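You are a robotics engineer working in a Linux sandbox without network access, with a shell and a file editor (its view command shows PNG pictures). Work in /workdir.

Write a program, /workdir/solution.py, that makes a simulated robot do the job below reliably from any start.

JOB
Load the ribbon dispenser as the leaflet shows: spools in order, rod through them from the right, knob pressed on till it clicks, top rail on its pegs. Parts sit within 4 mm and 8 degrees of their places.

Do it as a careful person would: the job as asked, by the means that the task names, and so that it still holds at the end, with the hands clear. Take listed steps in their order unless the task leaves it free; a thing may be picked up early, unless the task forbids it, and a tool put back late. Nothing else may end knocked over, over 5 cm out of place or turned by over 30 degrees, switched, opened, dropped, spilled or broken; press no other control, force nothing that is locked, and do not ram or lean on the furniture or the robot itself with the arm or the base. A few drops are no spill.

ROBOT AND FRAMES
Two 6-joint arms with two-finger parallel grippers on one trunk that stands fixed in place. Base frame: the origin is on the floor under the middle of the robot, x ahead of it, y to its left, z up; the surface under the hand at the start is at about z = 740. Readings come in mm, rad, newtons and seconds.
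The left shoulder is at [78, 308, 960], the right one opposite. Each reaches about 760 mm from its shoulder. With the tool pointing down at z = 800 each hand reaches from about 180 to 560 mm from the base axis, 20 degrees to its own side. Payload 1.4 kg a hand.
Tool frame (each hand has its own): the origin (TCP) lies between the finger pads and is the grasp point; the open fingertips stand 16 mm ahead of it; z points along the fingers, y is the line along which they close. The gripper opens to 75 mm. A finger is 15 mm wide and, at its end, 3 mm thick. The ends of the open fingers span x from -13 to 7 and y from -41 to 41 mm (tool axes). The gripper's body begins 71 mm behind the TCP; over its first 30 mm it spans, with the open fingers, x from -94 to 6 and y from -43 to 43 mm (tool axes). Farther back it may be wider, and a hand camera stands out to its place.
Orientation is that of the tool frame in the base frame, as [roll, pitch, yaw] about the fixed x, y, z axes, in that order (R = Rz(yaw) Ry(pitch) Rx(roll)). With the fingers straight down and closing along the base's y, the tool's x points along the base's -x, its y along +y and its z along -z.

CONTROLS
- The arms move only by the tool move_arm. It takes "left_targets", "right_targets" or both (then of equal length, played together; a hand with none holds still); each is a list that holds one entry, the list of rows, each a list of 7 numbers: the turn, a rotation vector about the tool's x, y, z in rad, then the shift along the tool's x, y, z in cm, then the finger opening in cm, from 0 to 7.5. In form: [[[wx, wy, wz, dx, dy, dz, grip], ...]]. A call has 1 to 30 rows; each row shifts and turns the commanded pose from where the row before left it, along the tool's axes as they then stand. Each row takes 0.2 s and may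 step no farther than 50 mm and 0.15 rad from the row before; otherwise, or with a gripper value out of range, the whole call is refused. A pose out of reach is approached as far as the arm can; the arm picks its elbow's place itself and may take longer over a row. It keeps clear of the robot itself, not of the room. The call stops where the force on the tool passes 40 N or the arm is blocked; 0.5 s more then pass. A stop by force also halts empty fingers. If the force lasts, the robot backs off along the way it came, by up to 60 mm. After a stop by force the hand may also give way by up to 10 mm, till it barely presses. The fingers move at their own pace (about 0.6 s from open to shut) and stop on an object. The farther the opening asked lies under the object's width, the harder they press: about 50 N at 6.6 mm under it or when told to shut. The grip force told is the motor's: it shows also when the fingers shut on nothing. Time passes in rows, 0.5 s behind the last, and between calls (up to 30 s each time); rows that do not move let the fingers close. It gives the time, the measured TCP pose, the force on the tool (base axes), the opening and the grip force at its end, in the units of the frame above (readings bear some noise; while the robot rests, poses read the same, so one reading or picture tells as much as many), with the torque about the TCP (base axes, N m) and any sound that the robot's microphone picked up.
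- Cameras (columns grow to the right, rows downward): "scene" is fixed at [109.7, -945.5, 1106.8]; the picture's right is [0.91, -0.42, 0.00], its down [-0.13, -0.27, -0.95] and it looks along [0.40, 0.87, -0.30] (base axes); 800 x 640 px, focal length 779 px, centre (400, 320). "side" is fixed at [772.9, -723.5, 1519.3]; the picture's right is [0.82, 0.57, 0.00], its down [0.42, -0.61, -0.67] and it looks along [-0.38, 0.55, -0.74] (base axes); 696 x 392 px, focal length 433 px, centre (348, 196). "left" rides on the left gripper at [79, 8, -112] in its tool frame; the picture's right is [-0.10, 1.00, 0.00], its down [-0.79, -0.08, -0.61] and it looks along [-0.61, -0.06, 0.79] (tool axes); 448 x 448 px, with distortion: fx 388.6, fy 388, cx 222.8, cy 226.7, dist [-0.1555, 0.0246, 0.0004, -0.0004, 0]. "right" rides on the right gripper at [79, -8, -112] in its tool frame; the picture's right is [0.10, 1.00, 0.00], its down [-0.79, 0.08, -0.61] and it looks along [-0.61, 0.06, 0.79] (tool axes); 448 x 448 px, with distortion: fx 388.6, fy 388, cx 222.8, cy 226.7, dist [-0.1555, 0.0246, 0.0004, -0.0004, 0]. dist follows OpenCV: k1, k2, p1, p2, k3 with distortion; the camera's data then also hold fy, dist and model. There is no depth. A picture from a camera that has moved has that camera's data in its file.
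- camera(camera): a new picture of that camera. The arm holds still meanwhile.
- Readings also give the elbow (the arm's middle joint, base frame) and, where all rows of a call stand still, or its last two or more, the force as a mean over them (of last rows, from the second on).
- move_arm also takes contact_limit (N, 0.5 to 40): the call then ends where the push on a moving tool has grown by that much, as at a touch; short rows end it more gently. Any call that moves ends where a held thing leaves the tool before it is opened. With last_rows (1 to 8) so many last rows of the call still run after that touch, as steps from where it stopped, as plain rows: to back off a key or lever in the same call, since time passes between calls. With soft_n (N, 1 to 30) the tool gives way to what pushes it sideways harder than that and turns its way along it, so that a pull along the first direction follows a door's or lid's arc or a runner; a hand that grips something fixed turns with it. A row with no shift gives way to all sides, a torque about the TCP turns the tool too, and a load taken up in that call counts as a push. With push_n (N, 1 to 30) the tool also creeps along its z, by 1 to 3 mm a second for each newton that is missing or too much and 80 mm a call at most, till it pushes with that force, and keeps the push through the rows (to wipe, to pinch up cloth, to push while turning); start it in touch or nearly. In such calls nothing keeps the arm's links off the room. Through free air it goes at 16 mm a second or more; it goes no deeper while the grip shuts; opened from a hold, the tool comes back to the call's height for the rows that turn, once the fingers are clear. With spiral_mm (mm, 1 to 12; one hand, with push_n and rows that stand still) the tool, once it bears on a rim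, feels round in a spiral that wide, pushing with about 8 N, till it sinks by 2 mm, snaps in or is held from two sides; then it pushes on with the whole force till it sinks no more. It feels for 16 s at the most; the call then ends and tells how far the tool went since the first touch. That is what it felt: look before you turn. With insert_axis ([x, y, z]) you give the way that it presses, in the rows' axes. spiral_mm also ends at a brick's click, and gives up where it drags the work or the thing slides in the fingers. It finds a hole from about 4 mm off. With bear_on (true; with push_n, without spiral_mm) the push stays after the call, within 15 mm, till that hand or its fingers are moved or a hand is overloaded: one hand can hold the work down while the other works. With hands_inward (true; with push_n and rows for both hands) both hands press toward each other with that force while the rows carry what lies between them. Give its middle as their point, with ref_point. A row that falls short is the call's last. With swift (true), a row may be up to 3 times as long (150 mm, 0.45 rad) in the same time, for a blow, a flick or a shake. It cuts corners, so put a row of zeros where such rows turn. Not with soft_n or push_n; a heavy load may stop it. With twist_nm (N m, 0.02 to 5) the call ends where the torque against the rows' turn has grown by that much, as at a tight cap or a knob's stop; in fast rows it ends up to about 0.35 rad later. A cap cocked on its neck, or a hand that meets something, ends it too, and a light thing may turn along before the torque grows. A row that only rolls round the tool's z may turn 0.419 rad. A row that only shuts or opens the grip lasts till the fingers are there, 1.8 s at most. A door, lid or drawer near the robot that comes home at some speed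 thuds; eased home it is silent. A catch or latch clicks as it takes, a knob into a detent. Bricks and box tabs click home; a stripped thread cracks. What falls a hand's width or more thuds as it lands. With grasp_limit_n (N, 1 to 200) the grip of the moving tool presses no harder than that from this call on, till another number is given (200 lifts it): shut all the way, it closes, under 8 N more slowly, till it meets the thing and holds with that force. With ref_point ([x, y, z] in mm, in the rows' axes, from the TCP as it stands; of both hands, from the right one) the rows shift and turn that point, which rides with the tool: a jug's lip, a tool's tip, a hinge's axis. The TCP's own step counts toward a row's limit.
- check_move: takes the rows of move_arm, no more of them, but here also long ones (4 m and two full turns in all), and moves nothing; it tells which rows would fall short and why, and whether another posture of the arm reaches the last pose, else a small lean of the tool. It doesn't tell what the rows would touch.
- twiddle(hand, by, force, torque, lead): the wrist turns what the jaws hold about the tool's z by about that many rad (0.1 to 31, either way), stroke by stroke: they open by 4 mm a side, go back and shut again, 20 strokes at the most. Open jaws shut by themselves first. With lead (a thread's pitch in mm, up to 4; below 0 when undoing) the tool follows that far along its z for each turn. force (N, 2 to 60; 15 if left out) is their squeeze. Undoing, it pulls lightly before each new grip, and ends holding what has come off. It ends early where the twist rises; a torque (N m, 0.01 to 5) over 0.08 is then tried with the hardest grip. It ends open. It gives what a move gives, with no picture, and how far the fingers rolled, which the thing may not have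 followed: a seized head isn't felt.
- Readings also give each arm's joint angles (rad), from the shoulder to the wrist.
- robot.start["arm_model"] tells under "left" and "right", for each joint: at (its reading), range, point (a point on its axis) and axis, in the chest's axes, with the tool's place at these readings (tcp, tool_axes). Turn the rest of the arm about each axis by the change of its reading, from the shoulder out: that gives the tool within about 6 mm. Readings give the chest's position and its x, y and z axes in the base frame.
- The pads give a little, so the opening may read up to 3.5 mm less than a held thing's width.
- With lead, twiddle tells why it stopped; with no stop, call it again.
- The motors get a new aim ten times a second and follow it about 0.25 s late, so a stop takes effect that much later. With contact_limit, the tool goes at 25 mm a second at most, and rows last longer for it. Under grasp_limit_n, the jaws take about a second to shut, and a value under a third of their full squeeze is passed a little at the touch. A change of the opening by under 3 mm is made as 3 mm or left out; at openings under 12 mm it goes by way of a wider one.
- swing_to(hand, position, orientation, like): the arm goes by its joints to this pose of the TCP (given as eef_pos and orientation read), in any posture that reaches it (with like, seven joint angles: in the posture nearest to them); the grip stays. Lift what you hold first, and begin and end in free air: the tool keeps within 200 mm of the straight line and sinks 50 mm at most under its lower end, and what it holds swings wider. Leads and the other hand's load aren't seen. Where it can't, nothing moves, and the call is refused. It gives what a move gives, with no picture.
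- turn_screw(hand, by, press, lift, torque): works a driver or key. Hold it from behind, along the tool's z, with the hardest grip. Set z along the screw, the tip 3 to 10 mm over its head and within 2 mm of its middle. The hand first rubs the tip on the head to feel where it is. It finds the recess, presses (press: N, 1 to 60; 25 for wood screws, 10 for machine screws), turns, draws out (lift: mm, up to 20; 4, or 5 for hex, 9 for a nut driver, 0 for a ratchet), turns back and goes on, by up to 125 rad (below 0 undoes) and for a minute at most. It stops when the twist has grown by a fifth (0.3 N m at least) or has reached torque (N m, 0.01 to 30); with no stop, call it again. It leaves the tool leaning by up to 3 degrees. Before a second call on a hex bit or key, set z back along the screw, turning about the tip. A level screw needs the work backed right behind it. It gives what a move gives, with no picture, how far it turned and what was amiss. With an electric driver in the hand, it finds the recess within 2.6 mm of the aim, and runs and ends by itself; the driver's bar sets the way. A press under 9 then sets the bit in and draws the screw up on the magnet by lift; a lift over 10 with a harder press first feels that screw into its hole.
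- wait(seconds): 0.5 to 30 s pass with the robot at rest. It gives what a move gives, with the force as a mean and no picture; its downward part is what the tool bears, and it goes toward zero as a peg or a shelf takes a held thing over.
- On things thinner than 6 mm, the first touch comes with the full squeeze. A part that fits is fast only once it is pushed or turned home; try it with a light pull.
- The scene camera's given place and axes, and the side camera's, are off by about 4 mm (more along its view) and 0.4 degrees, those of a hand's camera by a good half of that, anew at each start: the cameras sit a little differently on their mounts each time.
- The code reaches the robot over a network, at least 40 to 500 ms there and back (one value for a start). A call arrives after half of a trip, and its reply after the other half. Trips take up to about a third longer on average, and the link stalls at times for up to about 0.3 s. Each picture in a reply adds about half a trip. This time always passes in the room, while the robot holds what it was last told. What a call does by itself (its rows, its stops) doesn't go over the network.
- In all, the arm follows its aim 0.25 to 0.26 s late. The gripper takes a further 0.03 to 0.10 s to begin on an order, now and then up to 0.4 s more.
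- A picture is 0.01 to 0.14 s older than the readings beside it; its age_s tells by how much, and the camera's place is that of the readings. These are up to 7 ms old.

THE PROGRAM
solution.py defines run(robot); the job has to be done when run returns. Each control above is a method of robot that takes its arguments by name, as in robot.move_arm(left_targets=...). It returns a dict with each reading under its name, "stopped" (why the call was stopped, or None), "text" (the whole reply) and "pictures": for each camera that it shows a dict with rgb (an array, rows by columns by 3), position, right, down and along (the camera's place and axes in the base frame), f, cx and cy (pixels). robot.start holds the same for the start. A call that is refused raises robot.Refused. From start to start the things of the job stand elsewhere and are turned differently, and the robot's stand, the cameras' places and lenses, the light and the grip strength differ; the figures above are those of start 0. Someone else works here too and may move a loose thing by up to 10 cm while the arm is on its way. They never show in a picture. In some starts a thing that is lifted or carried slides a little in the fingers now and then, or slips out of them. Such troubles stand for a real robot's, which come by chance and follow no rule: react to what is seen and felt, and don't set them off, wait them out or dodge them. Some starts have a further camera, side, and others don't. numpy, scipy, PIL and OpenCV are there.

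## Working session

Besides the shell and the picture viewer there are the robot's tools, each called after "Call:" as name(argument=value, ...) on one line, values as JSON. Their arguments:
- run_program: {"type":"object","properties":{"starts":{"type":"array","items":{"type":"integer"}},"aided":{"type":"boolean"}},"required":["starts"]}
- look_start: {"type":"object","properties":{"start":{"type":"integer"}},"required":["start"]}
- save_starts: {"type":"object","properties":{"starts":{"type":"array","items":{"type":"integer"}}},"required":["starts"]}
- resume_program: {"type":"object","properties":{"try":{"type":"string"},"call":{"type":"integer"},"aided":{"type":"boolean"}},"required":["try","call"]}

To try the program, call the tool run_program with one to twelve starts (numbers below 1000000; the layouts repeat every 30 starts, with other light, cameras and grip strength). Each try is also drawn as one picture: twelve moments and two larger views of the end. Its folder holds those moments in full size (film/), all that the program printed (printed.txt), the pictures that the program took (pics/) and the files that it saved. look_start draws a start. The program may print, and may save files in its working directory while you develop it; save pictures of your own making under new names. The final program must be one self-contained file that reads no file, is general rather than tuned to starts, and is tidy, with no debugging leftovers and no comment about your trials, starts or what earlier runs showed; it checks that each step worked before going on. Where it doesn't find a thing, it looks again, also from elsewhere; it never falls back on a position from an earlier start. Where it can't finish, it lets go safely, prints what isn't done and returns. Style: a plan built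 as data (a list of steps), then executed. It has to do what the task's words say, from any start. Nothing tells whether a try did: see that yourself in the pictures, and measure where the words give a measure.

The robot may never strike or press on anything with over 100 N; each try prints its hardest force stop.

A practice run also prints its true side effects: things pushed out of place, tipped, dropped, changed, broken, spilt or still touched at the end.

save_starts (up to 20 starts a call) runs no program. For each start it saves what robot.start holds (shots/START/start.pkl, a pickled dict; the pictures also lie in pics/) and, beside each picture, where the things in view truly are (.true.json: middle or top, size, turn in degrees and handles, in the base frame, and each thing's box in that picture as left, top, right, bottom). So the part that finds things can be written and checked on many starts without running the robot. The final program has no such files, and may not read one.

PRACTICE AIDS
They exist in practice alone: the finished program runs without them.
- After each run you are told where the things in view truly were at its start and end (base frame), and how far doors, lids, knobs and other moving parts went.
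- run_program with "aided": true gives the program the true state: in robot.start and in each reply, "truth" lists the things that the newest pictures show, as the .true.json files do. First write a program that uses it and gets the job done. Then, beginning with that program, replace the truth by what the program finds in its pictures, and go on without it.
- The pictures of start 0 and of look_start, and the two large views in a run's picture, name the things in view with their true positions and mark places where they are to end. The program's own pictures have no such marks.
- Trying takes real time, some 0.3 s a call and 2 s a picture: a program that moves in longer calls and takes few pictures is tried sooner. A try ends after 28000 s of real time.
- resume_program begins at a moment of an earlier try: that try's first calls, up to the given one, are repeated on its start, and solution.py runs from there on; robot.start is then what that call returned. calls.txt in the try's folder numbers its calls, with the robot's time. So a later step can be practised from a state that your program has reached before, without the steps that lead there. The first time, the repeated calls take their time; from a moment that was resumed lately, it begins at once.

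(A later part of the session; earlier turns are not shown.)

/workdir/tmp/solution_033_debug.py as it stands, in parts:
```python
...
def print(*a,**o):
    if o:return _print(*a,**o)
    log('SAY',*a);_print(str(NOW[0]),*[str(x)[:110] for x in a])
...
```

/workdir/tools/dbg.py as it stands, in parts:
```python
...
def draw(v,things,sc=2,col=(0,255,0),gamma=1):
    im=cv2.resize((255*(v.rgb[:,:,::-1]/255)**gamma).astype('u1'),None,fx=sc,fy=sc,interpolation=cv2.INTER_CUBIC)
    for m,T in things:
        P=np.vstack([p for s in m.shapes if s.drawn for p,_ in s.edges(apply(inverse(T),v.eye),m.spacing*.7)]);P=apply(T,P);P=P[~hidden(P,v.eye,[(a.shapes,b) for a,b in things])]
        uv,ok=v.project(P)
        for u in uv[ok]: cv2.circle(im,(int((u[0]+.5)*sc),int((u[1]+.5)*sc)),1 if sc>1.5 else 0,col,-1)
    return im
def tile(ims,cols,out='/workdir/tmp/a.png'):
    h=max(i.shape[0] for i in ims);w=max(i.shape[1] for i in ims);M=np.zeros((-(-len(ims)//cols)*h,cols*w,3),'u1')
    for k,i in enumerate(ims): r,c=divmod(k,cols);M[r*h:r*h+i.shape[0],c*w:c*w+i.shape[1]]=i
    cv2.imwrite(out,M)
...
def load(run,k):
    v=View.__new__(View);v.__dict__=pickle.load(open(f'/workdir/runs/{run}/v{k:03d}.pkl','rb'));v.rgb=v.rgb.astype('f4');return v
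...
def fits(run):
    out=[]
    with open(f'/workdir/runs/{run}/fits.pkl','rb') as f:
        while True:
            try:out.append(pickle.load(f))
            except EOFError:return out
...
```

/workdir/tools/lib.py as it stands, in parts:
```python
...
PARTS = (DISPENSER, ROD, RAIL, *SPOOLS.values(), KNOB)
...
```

```bash
cd /workdir
for s in 1020 1029 1043; do echo == $s; grep -n "STEP [78]\|SAY\|blue\|white\|> " runs/034_start$s/log.txt | awk -F: '/STEP 7/{p=1} p' | cut -d: -f2- | cut -c1-130 | head -42; done
```

```text
== 1020
209/614 STEP 7 load the white spool real 1116
212/620   fit white spool [-0.  -0.  -0.  -0.  -0.  -0.1] sup 0.82 merit 0.51 n 172
212/620  > grip left white spool
218/637   fit white spool [-0.   0.1 -0.   0.  -0.  -0.1] sup 0.93 merit 0.52 n 116
222/645   fit white spool [ 0.  -0.2 -0.   0.2  0.   0.1] sup 0.84 merit 0.25 n 146
231/689   at white spool 0.00 [ -1.34 -42.87  42.16] [ 0.5 -1.3 -0.9]
236/701   fit white spool [-0.1  2.3 -0.1  0.  -0.  -0.1] sup 0.70 merit 0.42 n 96
236/701 STEP 8 load the blue spool real 1199
239/707   fit blue spool [-0.1 -0.2 -0.1 -0.  -0.   0.2] sup 0.93 merit 0.67 n 189
239/707  > grip left blue spool
244/720   fit blue spool [ 0.  -0.4 -0.2  0.   0.  -0.2] sup 0.93 merit 0.89 n 175
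248/728   fit blue spool [-0.  -0.5  0.1  0.1  0.  -0.2] sup 0.95 merit 0.92 n 148
259/779   at blue spool 0.00 [  5.24 -90.54  92.31] [-0.6  2.7  9.9]
263/788   fit blue spool [-0.1  0.   0.  -0.2  0.   0. ] sup 0.95 merit 0.91 n 148
272/832   at blue spool 0.00 [  0.37 -66.75  46.65] [-2.2  3.1  0.5]
277/842   fit blue spool [-0.9  3.4 -0.1 -0.  -0.  -0.9] sup 0.51 merit 0.24 n 91
277/842 SAY load the blue spool: the blue spool doesn't sit in its place
277/842  > recover load the blue spool
277/842  > free_hands
305/891   fit blue spool [-0.2  3.4 -0.2  0.   0.  -2.2] sup 0.73 merit 0.38 n 269
309/904   fit blue spool [ 0.   0.4 -0.   0.  -0.  -0.3] sup 0.66 merit 0.28 n 96
309/904  > grip left blue spool
315/921   fit blue spool [ 0.2  4.  -0.1  0.  -0.  -1. ] sup 0.70 merit 0.34 n 77
318/928   fit blue spool [ 0.1  0.5 -0.   0.  -0.  -0. ] sup 0.69 merit 0.34 n 77
322/934   fit blue spool [ 0.4 -1.1  0.1 -1.1 -0.   0.4] sup 0.39 merit 0.03 n 150
322/934   fit blue spool [ 0.4 -4.3 -0.2 -4.2 -0.2 -0.2] sup 0.38 merit 0.05 n 160
322/934   fit blue spool [-0.3  3.6 -0.  -2.7 -0.1  0.1] sup 0.23 merit 0.02 n 154
322/934   fit blue spool [-0.2  1.8  2.4  0.2  0.  -0. ] sup 0.31 merit 0.03 n 156
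322/934   fit blue spool [-0.1  2.4  0.2 -1.1 -0.1  0.5] sup 0.37 merit 0.02 n 149
322/934   fit blue spool [ 0.2 -5.6 -0.8  2.5  0.1 -0.3] sup 0.42 merit 0.06 n 160
322/934   fit blue spool [-0.5  1.1 -0.9 -0.4 -0.1  0.3] sup 0.37 merit 0.02 n 118
322/934   fit blue spool [ 0.3 -1.7 -0.7  9.7  0.3 -0.5] sup 0.36 merit 0.05 n 157
322/934   fit blue spool [-0.4 -0.5 -1.3  0.6 -0.1  0.2] sup 0.39 merit 0.02 n 125
322/934   fit blue spool [ 0.  -0.5 -2.3  5.   0.1 -0.2] sup 0.18 merit 0.03 n 153
322/934 SAY load the blue spool: the blue spool doesn't show in the hand
322/934  > recover load the blue spool
322/934  > free_hands
328/945  > put_down left
354/998   fit blue spool [ 1.2 -5.1 -0.4  0.  -0.  -3.7] sup 0.48 merit 0.19 n 806
354/998   FIND blue spool [ 94.9 214.8  27.9] yaw -178.06 pitch -0.31 sup 0.83 merit 0.52
354/998   FIND blue spool [0. 0. 0.] yaw -0.00 pitch 0.00 sup 0.00 merit 0.00
354/998   fit blue spool [ 0.  -0.   0.3  0.3  0.   0. ] sup 0.83 merit 0.52 n 784
== 1029
181/455 STEP 7 load the white spool real 1063
184/461   fit white spool [-0. -0. -0. -0. -0.  0.] sup 0.80 merit 0.44 n 175
184/461  > grip left white spool
189/472   fit white spool [-0.1 -0.1 -0.1  0.  -0.  -0.2] sup 0.89 merit 0.52 n 114
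193/480   fit white spool [ 0.2 -0.  -0.3  0.6  0.   0. ] sup 0.85 merit 0.06 n 143
198/506   at white spool 0.00 [  0.17 -43.81  48.02] [ 2.1 -3.3  0.9]
203/517   fit white spool [ 0.   2.4 -0.1  0.  -0.  -0.2] sup 0.57 merit 0.13 n 96
203/517 SAY load the white spool: the white spool doesn't sit in its place
203/517  > recover load the white spool
203/517  > free_hands
231/560   fit white spool [-1.4 -0.5 -0.1 -0.   0.  -2. ] sup 0.75 merit 0.53 n 256
231/560   fit blue spool [-0.  -0.1  0.1 -0.1 -0.  -0.1] sup 0.82 merit 0.55 n 777
231/560 STEP 8 load the blue spool real 1163
235/572   fit blue spool [-0.1 -0.1 -0.2 -0.  -0.  -0. ] sup 0.88 merit 0.65 n 188
235/572  > grip left blue spool
241/588   fit blue spool [-0.1 -0.5 -0.3  0.  -0.  -0.1] sup 0.92 merit 0.88 n 173
245/596   fit blue spool [ 0.  -0.6 -0.1  0.4 -0.   0.1] sup 0.97 merit 0.93 n 147
255/640   at blue spool 0.00 [  6.   -90.27  92.63] [-0.1  0.6 10.8]
259/649   fit blue spool [ 0.   0.1  0.1 -0.3  0.  -0. ] sup 0.97 merit 0.94 n 147
269/694   at blue spool 0.00 [ -0.51 -65.96  46.14] [-4.2  5.3 -0.3]
274/704   fit blue spool [-1.   3.7 -0.1 -0.   0.  -2. ] sup 0.48 merit 0.17 n 85
274/704 SAY load the blue spool: the blue spool doesn't sit in its place
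274/704  > recover load the blue spool
274/704  > free_hands
302/747   fit blue spool [-2.3  2.4 -0.  -0.  -0.   3.7] sup 0.73 merit 0.31 n 124
306/758   fit blue spool [ 0.4  0.9 -0.   0.  -0.  -6.2] sup 0.57 merit 0.25 n 88
306/758   FIND blue spool [ -86.2 -101.6   16.3] yaw 68.09 pitch 77.07 sup 1.00 merit 0.02
306/758   FIND blue spool [-88.7 -18.1  53.6] yaw -6.91 pitch -0.84 sup 0.47 merit 0.12
306/758  > grip left blue spool
312/777   fit blue spool [ 0.1  5.4 -0.  -0.  -0.   4.3] sup 0.51 merit 0.25 n 76
312/777 SAY load the blue spool: the blue spool doesn't show between the fingers
312/777  > recover load the blue spool
312/777  > free_hands
340/820   fit blue spool [-0.3 -0.2 -0.  -0.  -0.   4.3] sup 0.76 merit 0.32 n 151
344/832   fit blue spool [ 0.3  0.2 -0.   0.   0.  -3.5] sup 0.60 merit 0.23 n 88
344/832   FIND blue spool [-90.8 -75.9  27.6] yaw 90.14 pitch 0.00 sup 1.00 merit 0.02
344/832   FIND blue spool [-78.7 -16.3  49.7] yaw -169.11 pitch 32.62 sup 0.47 merit 0.15
344/832  > grip left blue spool
348/842   fit blue spool [ 0.4  6.4 -0.1 -0.  -0.   4.6] sup 0.54 merit 0.35 n 76
348/842 SAY load the blue spool: the blue spool doesn't show between the fingers
348/842  > recover load the blue spool
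348/842  > free_hands
== 1043
136/376 STEP 7 load the white spool real 872
139/382   fit white spool [-0.1  0.  -0.1  0.   0.   0.1] sup 0.82 merit 0.35 n 175
139/382  > grip left white spool
144/394   fit white spool [-0.1 -0.  -0.1  0.1 -0.  -0. ] sup 0.86 merit 0.34 n 118
148/402   fit white spool [-0.  -0.1  0.   0.1 -0.   0.1] sup 0.90 merit 0.12 n 145
155/436   at white spool 0.00 [ -0.9  -43.05  44.51] [-1.7  0.7 -0.4]
160/447   fit white spool [ 0.1  2.3 -0.1  0.   0.   0.1] sup 0.71 merit 0.20 n 94
160/447 STEP 8 load the blue spool real 948
163/452   fit blue spool [-0.2 -0.1 -0.1 -0.  -0.   0.2] sup 0.93 merit 0.67 n 189
163/452  > grip left blue spool
167/460   fit blue spool [-0.  -0.3 -0.2  0.  -0.  -0.2] sup 0.94 merit 0.90 n 175
171/468   fit blue spool [-0.1 -0.4 -0.1  0.3  0.  -0.1] sup 0.97 merit 0.94 n 152
175/476 SAY load the blue spool: STAGED slip of blue spool, hand at [ 34. -87. 112.], opening 0
175/476  > recover load the blue spool
175/476  > free_hands
203/519   fit blue spool [ 0.2  0.8  0.  -0.  -0.   1.7] sup 0.21 merit 0.01 n 700
203/519   FIND blue spool [0. 0. 0.] yaw -0.00 pitch 0.00 sup 0.00 merit 0.00
203/519   FIND blue spool [ 33.6 -75.1  39.3] yaw -1.16 pitch -6.04 sup 0.66 merit 0.31
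203/519   fit blue spool [ 0.3  0.9 -1.2 -1.1  0.  -0.9] sup 0.58 merit 0.31 n 220
207/543   fit blue spool [-0.4 -0.6 -0.3  0.5 -0.1 -1. ] sup 0.95 merit 0.45 n 20
207/543  > grip left blue spool
212/555   fit blue spool [0. 0. 0. 0. 0. 0.] sup 0.00 merit 0.00 n 0
212/555 SAY load the blue spool: the blue spool doesn't show between the fingers
212/555  > recover load the blue spool
212/555  > free_hands
240/597   fit blue spool [ 0.5  0.2 -0.5 -3.6  0.2  0.7] sup 0.61 merit 0.31 n 208
240/597   FIND blue spool [0. 0. 0.] yaw -0.00 pitch 0.00 sup 0.00 merit 0.00
240/597   FIND blue spool [ 33.9 -75.3  39.3] yaw -1.63 pitch -6.50 sup 0.67 merit 0.31
240/597   fit blue spool [-0.  -0.4 -0.1 -1.1  0.  -0.1] sup 0.65 merit 0.37 n 292
244/622   fit blue spool [-0.3  0.2  0.2  0.4  0.1  2.8] sup 1.00 merit 0.49 n 13
244/622   FIND blue spool [   7.5 -188.    16.4] yaw 66.94 pitch 76.76 sup 0.31 merit 0.01
244/622   FIND blue spool [  36.4 -127.4   51.7] yaw -87.13 pitch 35.21 sup 0.61 merit 0.17
244/622   fit blue spool [ 0.9  1.7  0.2  0.   0.4 -0.2] sup 0.50 merit 0.15 n 54
244/622 SAY load the blue spool: the blue spool isn't where it was seen
244/622  > recover load the blue spool
244/622  > free_hands
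272/666   fit blue spool [-0.4  0.1 -0.3  0.1  0.   0.3] sup 0.60 merit 0.32 n 186
272/666   FIND blue spool [0. 0. 0.] yaw -0.00 pitch 0.00 sup 0.00 merit 0.00
272/666   FIND blue spool [ 33.6 -75.1  39.4] yaw -1.27 pitch -5.52 sup 0.64 merit 0.32
272/666   fit blue spool [-0.1 -0.3 -0.1 -0.9  0.  -0. ] sup 0.61 merit 0.34 n 304
276/690   fit blue spool [-0.  -2.   0.8 -0.2 -0.  -0.5] sup 0.88 merit 0.54 n 24
276/690  > grip left blue spool
```

```bash
cd /workdir; grep -n "^2[45][0-9] " runs/034_start1020/ease.txt | cut -d: -f2- | cut -c1-175; grep "^\(24[5-9]\|25[0-9]\|26[0-3]\)/" runs/034_start1020/log.txt | cut -c1-150; grep "^\(1[89][0-9]\|20[0-3]\)/" runs/034_start1043/log.txt | grep "look\|scene" | cut -c1-130
```

```text
241 left 1 {'step': 6.0, 'strength': 2.8} [ 1.3 -0.7  1.3 -0.3 -0.3 -0. ] q [-0.03 -0.14  0.04 -0.31 -0.12 -0.05] bias [-0.04  0.   -0.35  0.14 -0.07 -0.05]
242 left 1 {'step': 6.0, 'strength': 2.8} [ 1.1 -0.1 -1.2 -0.   0.2 -0.2] q [-0.08  0.54 -0.71  0.44 -0.16 -0.28] bias [-0.03  0.04 -0.37  0.23 -0.04 -0.04]
249 left 1 {'step': 6.0, 'strength': 2.8} [ 1.2 -0.9 -0.8  0.1 -0.1  0.2] q [-0.01  0.41 -0.58  0.15  0.17  0.1 ] bias [-0.01 -0.08 -0.25  0.11  0.01  0.05]
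250 left 1 {'step': 6.0, 'strength': 2.8} [ 0.3  1.2 -5.3  0.4  0.2  0.2] q [-0.08  0.43  0.3  -0.33  0.09  0.1 ] bias [-0.   -0.2  -0.13  0.07 -0.04  0.02]
251 left 1 {'step': 6.0, 'strength': 2.8} [-0.6  1.1 -1.1  0.1  0.2  0.1] q [-0.02 -0.11  0.38 -0.1   0.    0.09] bias [ 0.02 -0.32 -0.22  0.17 -0.07 -0.02]
252 left 1 {'step': 5} [ 2.8 -5.7 25.7 -2.2 -0.9 -0.1] q [-0.12 -2.19 -1.15  0.93 -0.62  0.18] bias [ 0.03 -0.28 -0.33  0.2  -0.07 -0.04]
253 left 1 {'step': 6.0, 'strength': 2.8} [  3.6 -10.   34.3  -3.6  -0.9  -0.6] q [-0.23 -2.77 -1.6   0.92 -1.7   0.13] bias [ 0.03 -0.28 -0.33  0.2  -0.07 -0.04]
254 left 1 {'step': 6.0, 'strength': 2.8} [  3.5 -10.   34.2  -3.6  -1.1  -0.5] q [-0.14 -2.91 -1.27  0.57 -1.45  0.21] bias [ 0.09 -0.16 -0.21  0.08  0.05 -0.08]
255 left 1 {'step': 6.0, 'strength': 2.8} [  3.6 -11.4  33.6  -4.2  -1.4  -0.8] q [-0.13 -3.1  -0.51 -0.67 -1.72  0.08] bias [ 0.14 -0.04 -0.09 -0.04  0.17 -0.15]
256 left 1 {'step': 6.0, 'strength': 2.8} [  4.8 -12.2  33.8  -4.2  -1.5  -0.9] q [-0.16 -2.78 -1.15 -0.3  -1.7  -0.12] bias [ 0.18  0.08  0.03  0.08  0.29 -0.17]
257 left 1 {'step': 6.0, 'strength': 2.8} [ 4.1 -9.7 33.4 -3.6 -1.3 -0.4] q [-0.16 -2.95 -1.    0.23 -1.29  0.16] bias [ 0.22  0.2   0.15  0.17  0.41 -0.14]
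259 left 4 {'step': 1.2} [  5.2 -24.6  44.6  -7.   -2.5  -1.6] q [ 0.28 -3.44 -1.11 -2.75 -2.6   0.21] bias [ 0.27  0.32  0.27  0.1   0.53 -0.19]
248/728  look 50 left True [ 0.5  0.4  0.6 -0.2 -0.   0.1] creep 0.2 at [-23.  17. 115.] grip 49.10
248/728   fit blue spool [-0.  -0.5  0.1  0.1  0.  -0.2] sup 0.95 merit 0.92 n 148
248/728   fit dispenser [-0.1  0.3 -0.1  0.1 -0.1  0. ] sup 0.94 merit 0.41 n 68
248/728   fit dispenser [-0.1  0.3 -0.1  0.1 -0.1  0. ] sup 0.94 merit 0.41 n 68
259/779   at blue spool 0.00 [  5.24 -90.54  92.31] [-0.6  2.7  9.9]
263/788  look 51 left True [-0.7  0.1 -0.1 -0.1  0.   0. ] creep 0.1 at [-28.  19. 108.] grip 49.10
263/788   fit blue spool [-0.1  0.   0.  -0.2  0.   0. ] sup 0.95 merit 0.91 n 148
263/788   fit dispenser [-2.1 -3.4 -0.1  0.1 -0.1  2.2] sup 0.94 merit 0.43 n 67
263/788   fit dispenser [-2.1 -3.4 -0.1  0.1 -0.1  2.2] sup 0.94 merit 0.43 n 67
185/497  look 36 left True [ 0.1 -0.1 -0.3  0.1  0.1 -0.1] creep 0.1 at [-69. 386. 157.] grip 74.50
187/498  look 37 right True [ 0.   0.1  0.  -0.1  0.1  0. ] creep 0.0 at [ -71. -254.  155.] grip 72.80
190/504  look 38 left True [-0.4  0.3  0.4  0.1  0.1  0. ] creep 0.0 at [  3. 301. 155.] grip 74.50
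192/506  look 39 right True [-0.2 -0.1 -0.   0.1 -0.   0. ] creep 0.1 at [   4. -300.  154.] grip 72.80
195/512  look 40 left True [-0.5 -0.5  0.1  0.1  0.  -0.1] creep 0.0 at [ 50. 256. 155.] grip 74.50
197/513  look 41 right True [-0.2  0.2 -0.2  0.1  0.1  0.1] creep 0.2 at [  52. -256.  155.] grip 72.80
200/517  look 42 left True [-0.1  0.2 -0.3  0.   0.   0.1] creep 0.4 at [  1. 113. 154.] grip 74.50
202/519  look 43 right True [ 0.3 -0.8 -0.1  0.  -0.1 -0.1] creep 0.1 at [  -1. -112.  155.] grip 72.80
203/519  scene 44
```

```bash
cd /workdir/tools; python3 -c "
from dbg import *
M={m.name:m for m in PARTS}
ims=[]
for run,ks,name in (('034_start1043',[42,43],'blue spool'),):
  F=fits(run)
  for k in ks:
    T=[T for n,vs,T,_,_ in F if n==name and k in vs][-1]
    ims.append(draw(load(run,k),[(M[name],T)],1.1)[::-1,::-1])
F=fits('034_start1023');ks=[vs for n,vs,T,s,m in F if n=='pink spool'];print(ks[:12])
tile(ims,2)
"; grep -A60 "STAGED slip" ../runs/034_start1023/log.txt | grep "pink\|look\|disp" | cut -c1-130 | head -30
```

```text
[[0, 1, 2, 3, 4, 5, 6, 7, 8], [0, 1, 2, 3, 4, 5, 6, 7, 8], [21], [22], [23], [24, 25, 26, 27, 28, 29, 30, 31, 32], [24, 25, 26, 27, 28, 29, 30, 31, 32], [24, 25, 26, 27, 28, 29, 30, 31, 32], [24, 25, 26, 27, 28, 29, 30, 31, 32], [33], [34], [35, 36, 37, 38, 39, 40, 41, 42, 43]]
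103/276 SAY load the pink spool: STAGED slip of pink spool, hand at [-98.  -3. 109.], opening 0
103/276  > recover load the pink spool
113/296  look 24 left True [ 0.1 -0.5 -0.5 -0.   0.1 -0.2] creep 0.1 at [-68. 385. 154.] grip 74.50
115/298  look 25 right True [ 0.2 -0.1 -0.4  0.   0.  -0. ] creep 0.5 at [ -70. -386.  154.] grip 72.70
118/305  look 26 left True [-0.2  0.5  0.2 -0.1  0.1  0.1] creep 0.0 at [  5. 301. 157.] grip 74.50
120/306  look 27 right True [ 0.  -0.7 -0.1 -0.1 -0.1 -0. ] creep 0.1 at [   3. -301.  154.] grip 72.70
123/313  look 28 left True [ 0.2  0.7  0.2 -0.   0.1  0.1] creep 0.2 at [ 51. 255. 156.] grip 74.50
125/315  look 29 right True [ 0.3 -0.   0.1 -0.   0.   0. ] creep 0.0 at [   3. -237.  154.] grip 72.70
128/319  look 30 left True [ 0.1 -0.1 -0.   0.  -0.   0. ] creep 0.0 at [  1. 111. 157.] grip 74.50
130/321  look 31 right True [ 0.2  0.1  0.1  0.1 -0.   0. ] creep 0.3 at [  -0. -112.  154.] grip 72.70
131/321   fit dispenser [-0.   0.4 -0.1  0.   0.1  0.1] sup 0.86 merit 0.62 n 1638
131/321   fit pink spool [ 1.5  3.  -0.1  0.   0.   6.1] sup 0.25 merit 0.01 n 640
131/321   FIND pink spool [ -99.8 -137.1   15. ] yaw -5.26 pitch 65.99 sup 0.37 merit 0.02
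131/321   FIND pink spool [-96.2   2.   51.4] yaw 2.38 pitch -12.45 sup 0.89 merit 0.73
131/321   fit pink spool [ 0.1  0.1 -0.8 -3.9 -0.2  0.1] sup 0.89 merit 0.73 n 256
135/358  look 33 left True [ 0.6  0.5  0.1 -0.1 -0.   0.2] creep 0.5 at [-96.  34. 119.] grip 74.50
135/358   fit pink spool [-0.1 -0.3 -0.4 -2.  -0.1 -0.3] sup 0.85 merit 0.75 n 108
135/358  > grip left pink spool
140/370  look 34 left True [ 0.3 -0.2  0.6 -0.1 -0.1  0.1] creep 0.7 at [-97.   6.  52.] grip 74.50
140/370   fit pink spool [-0.3 -0.6  0.   0.6 -0.  -0.6] sup 1.00 merit 0.20 n 14
140/370 SAY load the pink spool: the pink spool doesn't show between the fingers
140/370  > recover load the pink spool
150/391  look 35 left True [ 0.2  0.4 -0.1 -0.   0.1  0. ] creep 0.0 at [-69. 386. 155.] grip 74.50
152/393  look 36 right True [-0.   0.8 -0.2 -0.   0.   0.1] creep 0.3 at [ -70. -386.  154.] grip 72.70
155/400  look 37 left True [-0.2  0.3 -0.   0.   0.1  0. ] creep 0.3 at [  5. 301. 156.] grip 74.50
157/401  look 38 right True [-0.2 -0.6 -0.3 -0.  -0.  -0.1] creep 1.0 at [   2. -301.  156.] grip 72.70
160/408  look 39 left True [-0.5 -0.5 -1.   0.1  0.2 -0.2] creep 1.2 at [ 51. 256. 155.] grip 74.50
162/410  look 40 right True [0.1 0.8 0.1 0.1 0.  0.1] creep 0.1 at [   3. -236.  153.] grip 72.70
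165/414  look 41 left True [ 0.3  0.5 -0.4 -0.   0.   0.1] creep 0.1 at [  1. 112. 158.] grip 74.50
167/416  look 42 right True [ 0.2 -0.2 -0.2  0.  -0.  -0. ] creep 0.1 at [  -0. -113.  154.] grip 72.70
```

View /workdir/tmp/a.png

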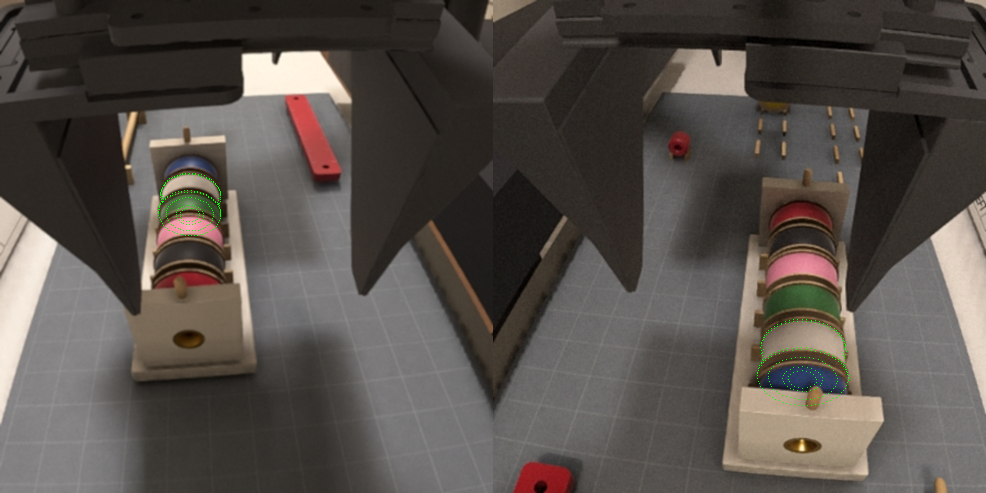

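```bash
cd /workdir/tools; echo "== 1037"; grep -A70 "STAGED slip of rod" ../runs/034_start1037/log.txt | grep -v "look.*15[0-9]\.\]" | cut -c1-135 | head -40;  echo "== 1041"; grep -B6 -A90 "STAGED slip of rod" ../runs/034_start1041/log.txt | grep -v "look.*15[0-9]\.\]\|fit disp\|yellow\|fit rail" | cut -c1-135 | head -62
```

```text
== 1037
269/725 SAY push the rod through: STAGED slip of rod, hand at [  44. -267.   52.], opening 0
269/725  > recover push the rod through
269/725  > free_hands
297/769  scene 70
297/769   fit dispenser [-0.2  0.5 -0.1 -0.  -0.   0.1] sup 0.87 merit 0.65 n 1697
297/769   fit rod [ 5.  -3.2 -0.  -0.1  0.   0. ] sup 0.20 merit 0.03 n 535
297/769   FIND rod [  48.3 -167.3   20.3] yaw -2.45 pitch -0.44 sup 0.57 merit 0.45
297/769   FIND rod [  39.2 -167.7   34.8] yaw 2.14 pitch 6.54 sup 0.83 merit 0.77
297/769   fit rod [-1.6 -0.5  2.6  0.2 -0.   0.2] sup 0.63 merit 0.51 n 541
297/769   fit rod [-0.  -0.   0.1  0.1  0.   0. ] sup 0.82 merit 0.77 n 545
297/769   fit rail [ 0.1 -0.2  0.1 -0.   0.1  0. ] sup 0.84 merit 0.79 n 888
297/769   fit yellow spool [ 0.  -0.   0.1 -0.1  0.   0.1] sup 0.88 merit 0.78 n 584
297/769   fit knob [ 0.1  0.  -0.   0.   0.   0.3] sup 0.87 merit 0.73 n 385
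302/814  look 71 right True [ 0.5 -0.2 -0.3 -0.1  0.1 -0. ] creep 0.3 at [  43. -273.   95.] grip 75.00
302/814   fit rod [ 0.3 -1.2 -0.2  0.8  0.  -0.1] sup 0.80 merit 0.77 n 82
302/814  > grip right rod
306/822  look 72 right True [ 0.2  0.2  0.3  0.  -0.1  0. ] creep 0.2 at [  43. -269.   30.] grip 49.00
306/822   fit rod [-0.1 -0.2  1.5 -0.5 -0.   0. ] sup 0.77 merit 0.74 n 83
307/824   at rod 110.00 [  0.09 -24.3   49.14] [-1.2  0.6  0.2]
307/824   at rod 110.00 [  0.09 -24.3   49.14] [-1.2  0.6  0.2]
311/834  look 73 left True [-0.1  0.5 -0.3  0.  -0.  -0. ] creep 0.3 at [ -23. -109.  161.] grip 75.00
311/834   fit dispenser [-0.3 -1.9  0.  -0.   0.   2. ] sup 0.25 merit 0.06 n 159
311/834   fit dispenser [-0.3 -1.9  0.  -0.   0.   2. ] sup 0.25 merit 0.06 n 159
311/834   FIND dispenser [ 26.9 -82.6   0. ] yaw 13.34 pitch 0.00 sup 0.25 merit 0.08
311/834   FIND dispenser [0. 0. 0.] yaw -0.00 pitch 0.00 sup 0.00 merit 0.00
311/834 SAY push the rod through: the dispenser isn't where it was seen
311/834  > recover push the rod through
311/834  > free_hands
316/845  > put_down right
342/892  scene 82
342/892   fit dispenser [-0.1 -1.4 -0.  -0.1 -0.1 -1.3] sup 0.14 merit 0.02 n 1628
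342/892   FIND dispenser [  83.4 -100.7    0.2] yaw 10.33 pitch -0.25 sup 0.43 merit 0.15
342/892   FIND dispenser [0. 0. 0.] yaw -0.00 pitch 0.00 sup 0.00 merit 0.00
342/892   fit rod [ 1.2 -2.6 -4.  -2.1 -0.  -1.9] sup 0.34 merit 0.05 n 599
342/892   FIND rod [111.3 260.2   2.3] yaw 179.67 pitch 0.45 sup 0.53 merit 0.30
342/892   FIND rod [ 58.8 -91.2  39.1] yaw -174.35 pitch -0.89 sup 0.47 merit 0.18
342/892   fit rail [ 0.   0.   0.1 -0.   0.1 -0. ] sup 0.84 merit 0.80 n 885
342/892   fit yellow spool [-0.  -0.   0.1 -0.   0.  -0. ] sup 0.88 merit 0.77 n 586
342/892   fit knob [ 0.  -0.  -0.  -0.  -0.   0.1] sup 0.85 merit 0.70 n 385
347/929  look 84 right True [-0.  -0.1 -0.2  0.   0.2 -0.2] creep 0.4 at [-127. -235.  165.] grip 74.60
== 1041
254/730   at rod 110.00 [ 0.21 66.48 39.26] [ 1.4  0.6 -0.2]
255/737   at rod 110.00 [-0.81 90.91 39.38] [-1.4  0.4  0. ]
257/738  look 58 left True [ 0.1  0.1  0.1 -0.  -0.  -0. ] creep 0.2 at [-59.  94. 138.] grip 74.90
257/738   at rod 110.00 [-0.82 90.92 39.36] [-1.4  0.4  0. ]
261/744 SAY push the rod through: STAGED slip of rod, hand at [ -38. -129.   43.], opening 21
261/744  > recover push the rod through
261/744  > free_hands
268/764  > put_down right
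294/818  scene 67
294/818   fit rod [ 1.4  3.9 -0.1 -0.  -0.   0. ] sup 0.70 merit 0.34 n 624
294/818   fit knob [ 0.   0.  -0.1 -0.  -0.   0.1] sup 0.88 merit 0.75 n 386
299/838  look 68 right True [-0.4 -1.  -0.1 -0.  -0.1 -0.1] creep 0.1 at [ 104. -337.   92.] grip 74.90
299/838   fit rod [-0.3 -0.2 -0.   0.   0.   0.2] sup 0.70 merit 0.50 n 80
299/838  > grip right rod
303/846  look 69 right True [-0.2  0.1  0.3 -0.  -0.1  0. ] creep 0.3 at [ 109. -337.   27.] grip 49.70
303/846   fit rod [ 0.2  0.   0.  -0.  -0.  -0.2] sup 0.65 merit 0.50 n 85
304/848   at rod 110.00 [ 147.22 -106.06   22.04] [-2.8  0.7  0.8]
308/858  look 70 left True [ 0.4  0.1  0.  -0.  -0.   0.1] creep 0.2 at [-100.  -96.  163.] grip 74.90
311/870   at rod 110.00 [   1.01 -116.53   40.85] [-0.6 -0.5  0.1]
313/871  look 71 right True [-0.1 -0.5 -0.1 -0.   0.  -0.1] creep 0.2 at [ -37. -348.   48.] grip 20.50
315/873  look 72 left True [-0.2  0.  -0.2  0.   0.  -0. ] creep 0.3 at [-100.  -96.  162.] grip 74.90
316/873  scene 73
316/873   fit rod [ 0.4 -0.3  1.9  1.2  0.   0.5] sup 0.58 merit 0.45 n 393
316/873   fit rod [ 0.5 -0.3  3.8  1.2  0.   0.5] sup 0.58 merit 0.45 n 393
316/873   fit rod [ 0.6  2.6  7.5  1.4 -0.   0.6] sup 0.59 merit 0.42 n 395
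316/873   fit rod [ 0.5  6.8 12.7  1.6 -0.   0.7] sup 0.53 merit 0.38 n 396
316/873   fit rod [ 0.3 -2.9 -5.1 -0.7 -0.1  0.9] sup 0.34 merit 0.19 n 400
316/873   fit rod [ 0.6  5.  11.3  5.4  0.1  0.5] sup 0.29 merit 0.11 n 406
316/873   fit rod [ 0.2 -4.4 -3.6  0.8 -0.2  0.6] sup 0.32 merit 0.14 n 388
316/873   fit rod [ 0.2 -0.9 -2.1 -0.9  0.4  1.1] sup 0.23 merit 0.07 n 422
316/873   fit rod [-0.2 -2.6 -2.1  0.7 -0.4  0.5] sup 0.30 merit 0.11 n 361
316/873   fit rod [ 0.2 -3.4 -3.4 -3.7  0.7  0.9] sup 0.16 merit 0.06 n 394
316/873   at rod 110.00 [   0.29 -117.29   44.89] [ 0.1 -0.3 -0.7]
318/884   at rod 110.00 [ -0.41 -97.11  40.97] [ 0.3 -1.1  0.3]
318/884   at rod 110.00 [ -0.41 -97.11  40.97] [ 0.3 -1.1  0.3]
318/884   at rod 110.00 [ -0.41 -97.11  40.97] [ 0.3 -1.1  0.3]
318/884   at rod 110.00 [ -0.41 -97.11  40.97] [ 0.3 -1.1  0.3]
318/884   at rod 110.00 [ -0.41 -97.11  40.97] [ 0.3 -1.1  0.3]
319/890   at rod 110.00 [  0.96 -74.03  37.94] [-1.1 -1.1  0.4]
322/899  look 74 left True [ 0.1 -0.7  0.5 -0.  -0.1 -0. ] creep 0.7 at [-59.  94. 138.] grip 74.90
322/899   at rod 110.00 [ -1.73 -69.63  39.76] [-2.   0.3  0.1]
324/908   at rod 110.00 [ -0.67 -21.55  40.74] [-2.4  0.2 -0.3]
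326/910  look 75 left True [ 0.3 -0.4  0.3 -0.  -0.1  0. ] creep 0.8 at [-59.  93. 138.] grip 74.90
326/910   at rod 110.00 [ -0.66 -21.55  40.75] [-2.4  0.2 -0.3]
328/919   at rod 110.00 [-1.13 29.14 40.02] [-2.8 -1.1 -1. ]
330/920  look 76 left True [ 0.2 -0.1  0.1 -0.1 -0.1 -0. ] creep 0.3 at [-59.  93. 138.] grip 74.90
330/920   at rod 110.00 [-1.21 29.1  40.02] [-2.8 -1.1 -1. ]
332/929   at rod 110.00 [-1.71 67.28 39.19] [-1.5 -0.6 -0.9]
334/930  look 77 left True [ 0.2  0.1 -0.  -0.   0.   0. ] creep 0.3 at [-59.  94. 138.] grip 74.90
334/930   at rod 110.00 [-1.8  67.33 39.18] [-1.5 -0.6 -0.9]
335/937   at rod 110.00 [ 0.99 91.05 40.96] [1.8 0.1 0.3]
337/938  look 78 left True [ 0.1 -0.1  0.1 -0.  -0.   0. ] creep 0.1 at [-59.  93. 138.] grip 74.90
337/938   at rod 110.00 [ 1.02 91.03 40.94] [1.8 0.1 0.3]
338/944   at rod 110.00 [  0.54 106.52  40.62] [0.  0.4 0.1]
340/945  look 79 left True [ 0.1 -0.1  0.1 -0.1 -0.1  0. ] creep 0.2 at [-58.  93. 138.] grip 74.90
340/945   at rod 110.00 [  0.55 106.39  40.62] [0.  0.4 0.1]
340/945 STEP 11 press the knob on real 1509
343/951  look 80 left True [ 0.2  0.3  0.4 -0.   0.   0. ] creep 0.3 at [-94. 236.  92.] grip 74.90
343/951   fit knob [-0.1 -0.2 -0.  -0.  -0.  -0.3] sup 0.86 merit 0.78 n 96
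343/951  > grip left knob
348/964  look 81 left True [ 0.1 -0.4  0.4  0.  -0.  -0. ] creep 0.1 at [-95. 211.  28.] grip 51.50
348/964   fit knob [ 0.  -0.5 -0.1 -0.1  0.  -0. ] sup 0.86 merit 0.82 n 94
```

```bash
cd /workdir/tools; grep -A60 "STEP 11" ../runs/034_start1041/log.txt | grep -v "fit disp" | cut -c1-125 | sed -n 7,34p; python3 -c "
from dbg import *
M={m.name:m for m in PARTS}
ims=[]
for run,k,name in (('034_start1041',72,'rod'),('034_start1041',83,'knob'),('034_start1023',34,'pink spool'),('034_start1037',71,'rod')):
    F=fits(run)
    T=[T for n,vs,T,_,_ in F if n==name and k in vs][0]
    ims.append(draw(load(run,k),[(M[name],T)],1.2)[::-1,::-1])
tile(ims,2)
"
```

```text
354/976  look 82 left True [-0.3 -0.  -0.1  0.  -0.   0.1] creep 0.0 at [-39. 136.  92.] grip 20.90
354/976   fit knob [-0.  -0.   0.  -0.4 -0.  -0.1] sup 0.88 merit 0.82 n 52
358/985  look 83 left True [ 0.4  0.1  0.4  0.  -0.   0. ] creep 0.2 at [-39. 116.  53.] grip 20.90
358/985   fit knob [ 0.1 -0.1  0.1 -0.1 -0.  -0.1] sup 0.96 merit 0.92 n 52
360/997   at rod 110.00 [  0.87 106.74  40.7 ] [0.  0.4 0.1]
360/997   at knob -10 [ 0.16 95.02 41.16] [0.6 0.4 0.5]
367/1032 SAY press the knob on: the knob doesn't click
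367/1032  > recover press the knob on
367/1032  > free_hands
373/1046  > put_down left
381/1071  look 84 left True [ 0.4 -0.1 -0.2  0.   0.  -0.1] creep 0.1 at [-70. 386. 156.] grip 74.90
383/1073  look 85 right True [-0.1 -0.  -0.   0.   0.   0.1] creep 0.4 at [ -69. -386.  155.] grip 74.90
386/1080  look 86 left True [ 0.   0.3  0.2 -0.   0.   0. ] creep 0.1 at [  4. 300. 156.] grip 74.90
388/1082  look 87 right True [ 0.7 -0.4 -0.6  0.1 -0.  -0.1] creep 0.7 at [   5. -301.  155.] grip 74.90
391/1089  look 88 left True [ 0.  -0.7  0.1 -0.   0.1 -0.1] creep 0.8 at [ 50. 256. 156.] grip 74.90
393/1091  look 89 right True [ 0.3  0.6  0.2  0.1 -0.   0.1] creep 0.6 at [  50. -256.  156.] grip 74.90
396/1096  look 90 left True [ 0.2  0.2 -0.1  0.1  0.  -0.1] creep 0.1 at [ -0. 111. 156.] grip 74.90
398/1098  look 91 right True [-0.3 -0.  -0.2 -0.1 -0.   0. ] creep 0.3 at [   1. -111.  156.] grip 74.90
399/1098  scene 92
399/1098   fit rail [ 0.  -0.  -0.1  0.   0.1 -0. ] sup 0.93 merit 0.83 n 921
399/1098   fit yellow spool [ 0.1  0.   0.  -0.   0.  -0. ] sup 0.87 merit 0.76 n 593
399/1098   fit knob [ 1.4  6.1 -0.1  0.  -0.  -0.6] sup 0.40 merit 0.17 n 385
399/1098   FIND knob [-94.7 220.9   9.9] yaw 40.26 pitch 89.12 sup 0.87 merit 0.67
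399/1098   FIND knob [ -86.1 -198.    36.3] yaw -0.64 pitch -0.10 sup 0.29 merit 0.12
399/1098   fit knob [-0.1  0.1 -0.  -0.  -0.   0. ] sup 0.86 merit 0.63 n 385
399/1098  > lay_ready left knob
404/1131  look 93 left True [ 1.3 -1.7 -0.5 -0.3 -0.4 -0.2] creep 0.6 at [-106.  185.   84.] grip 74.90
404/1131   fit knob [-0.   0.3 -0.1  0.   0.  -0. ] sup 0.85 merit 0.75 n 95
```

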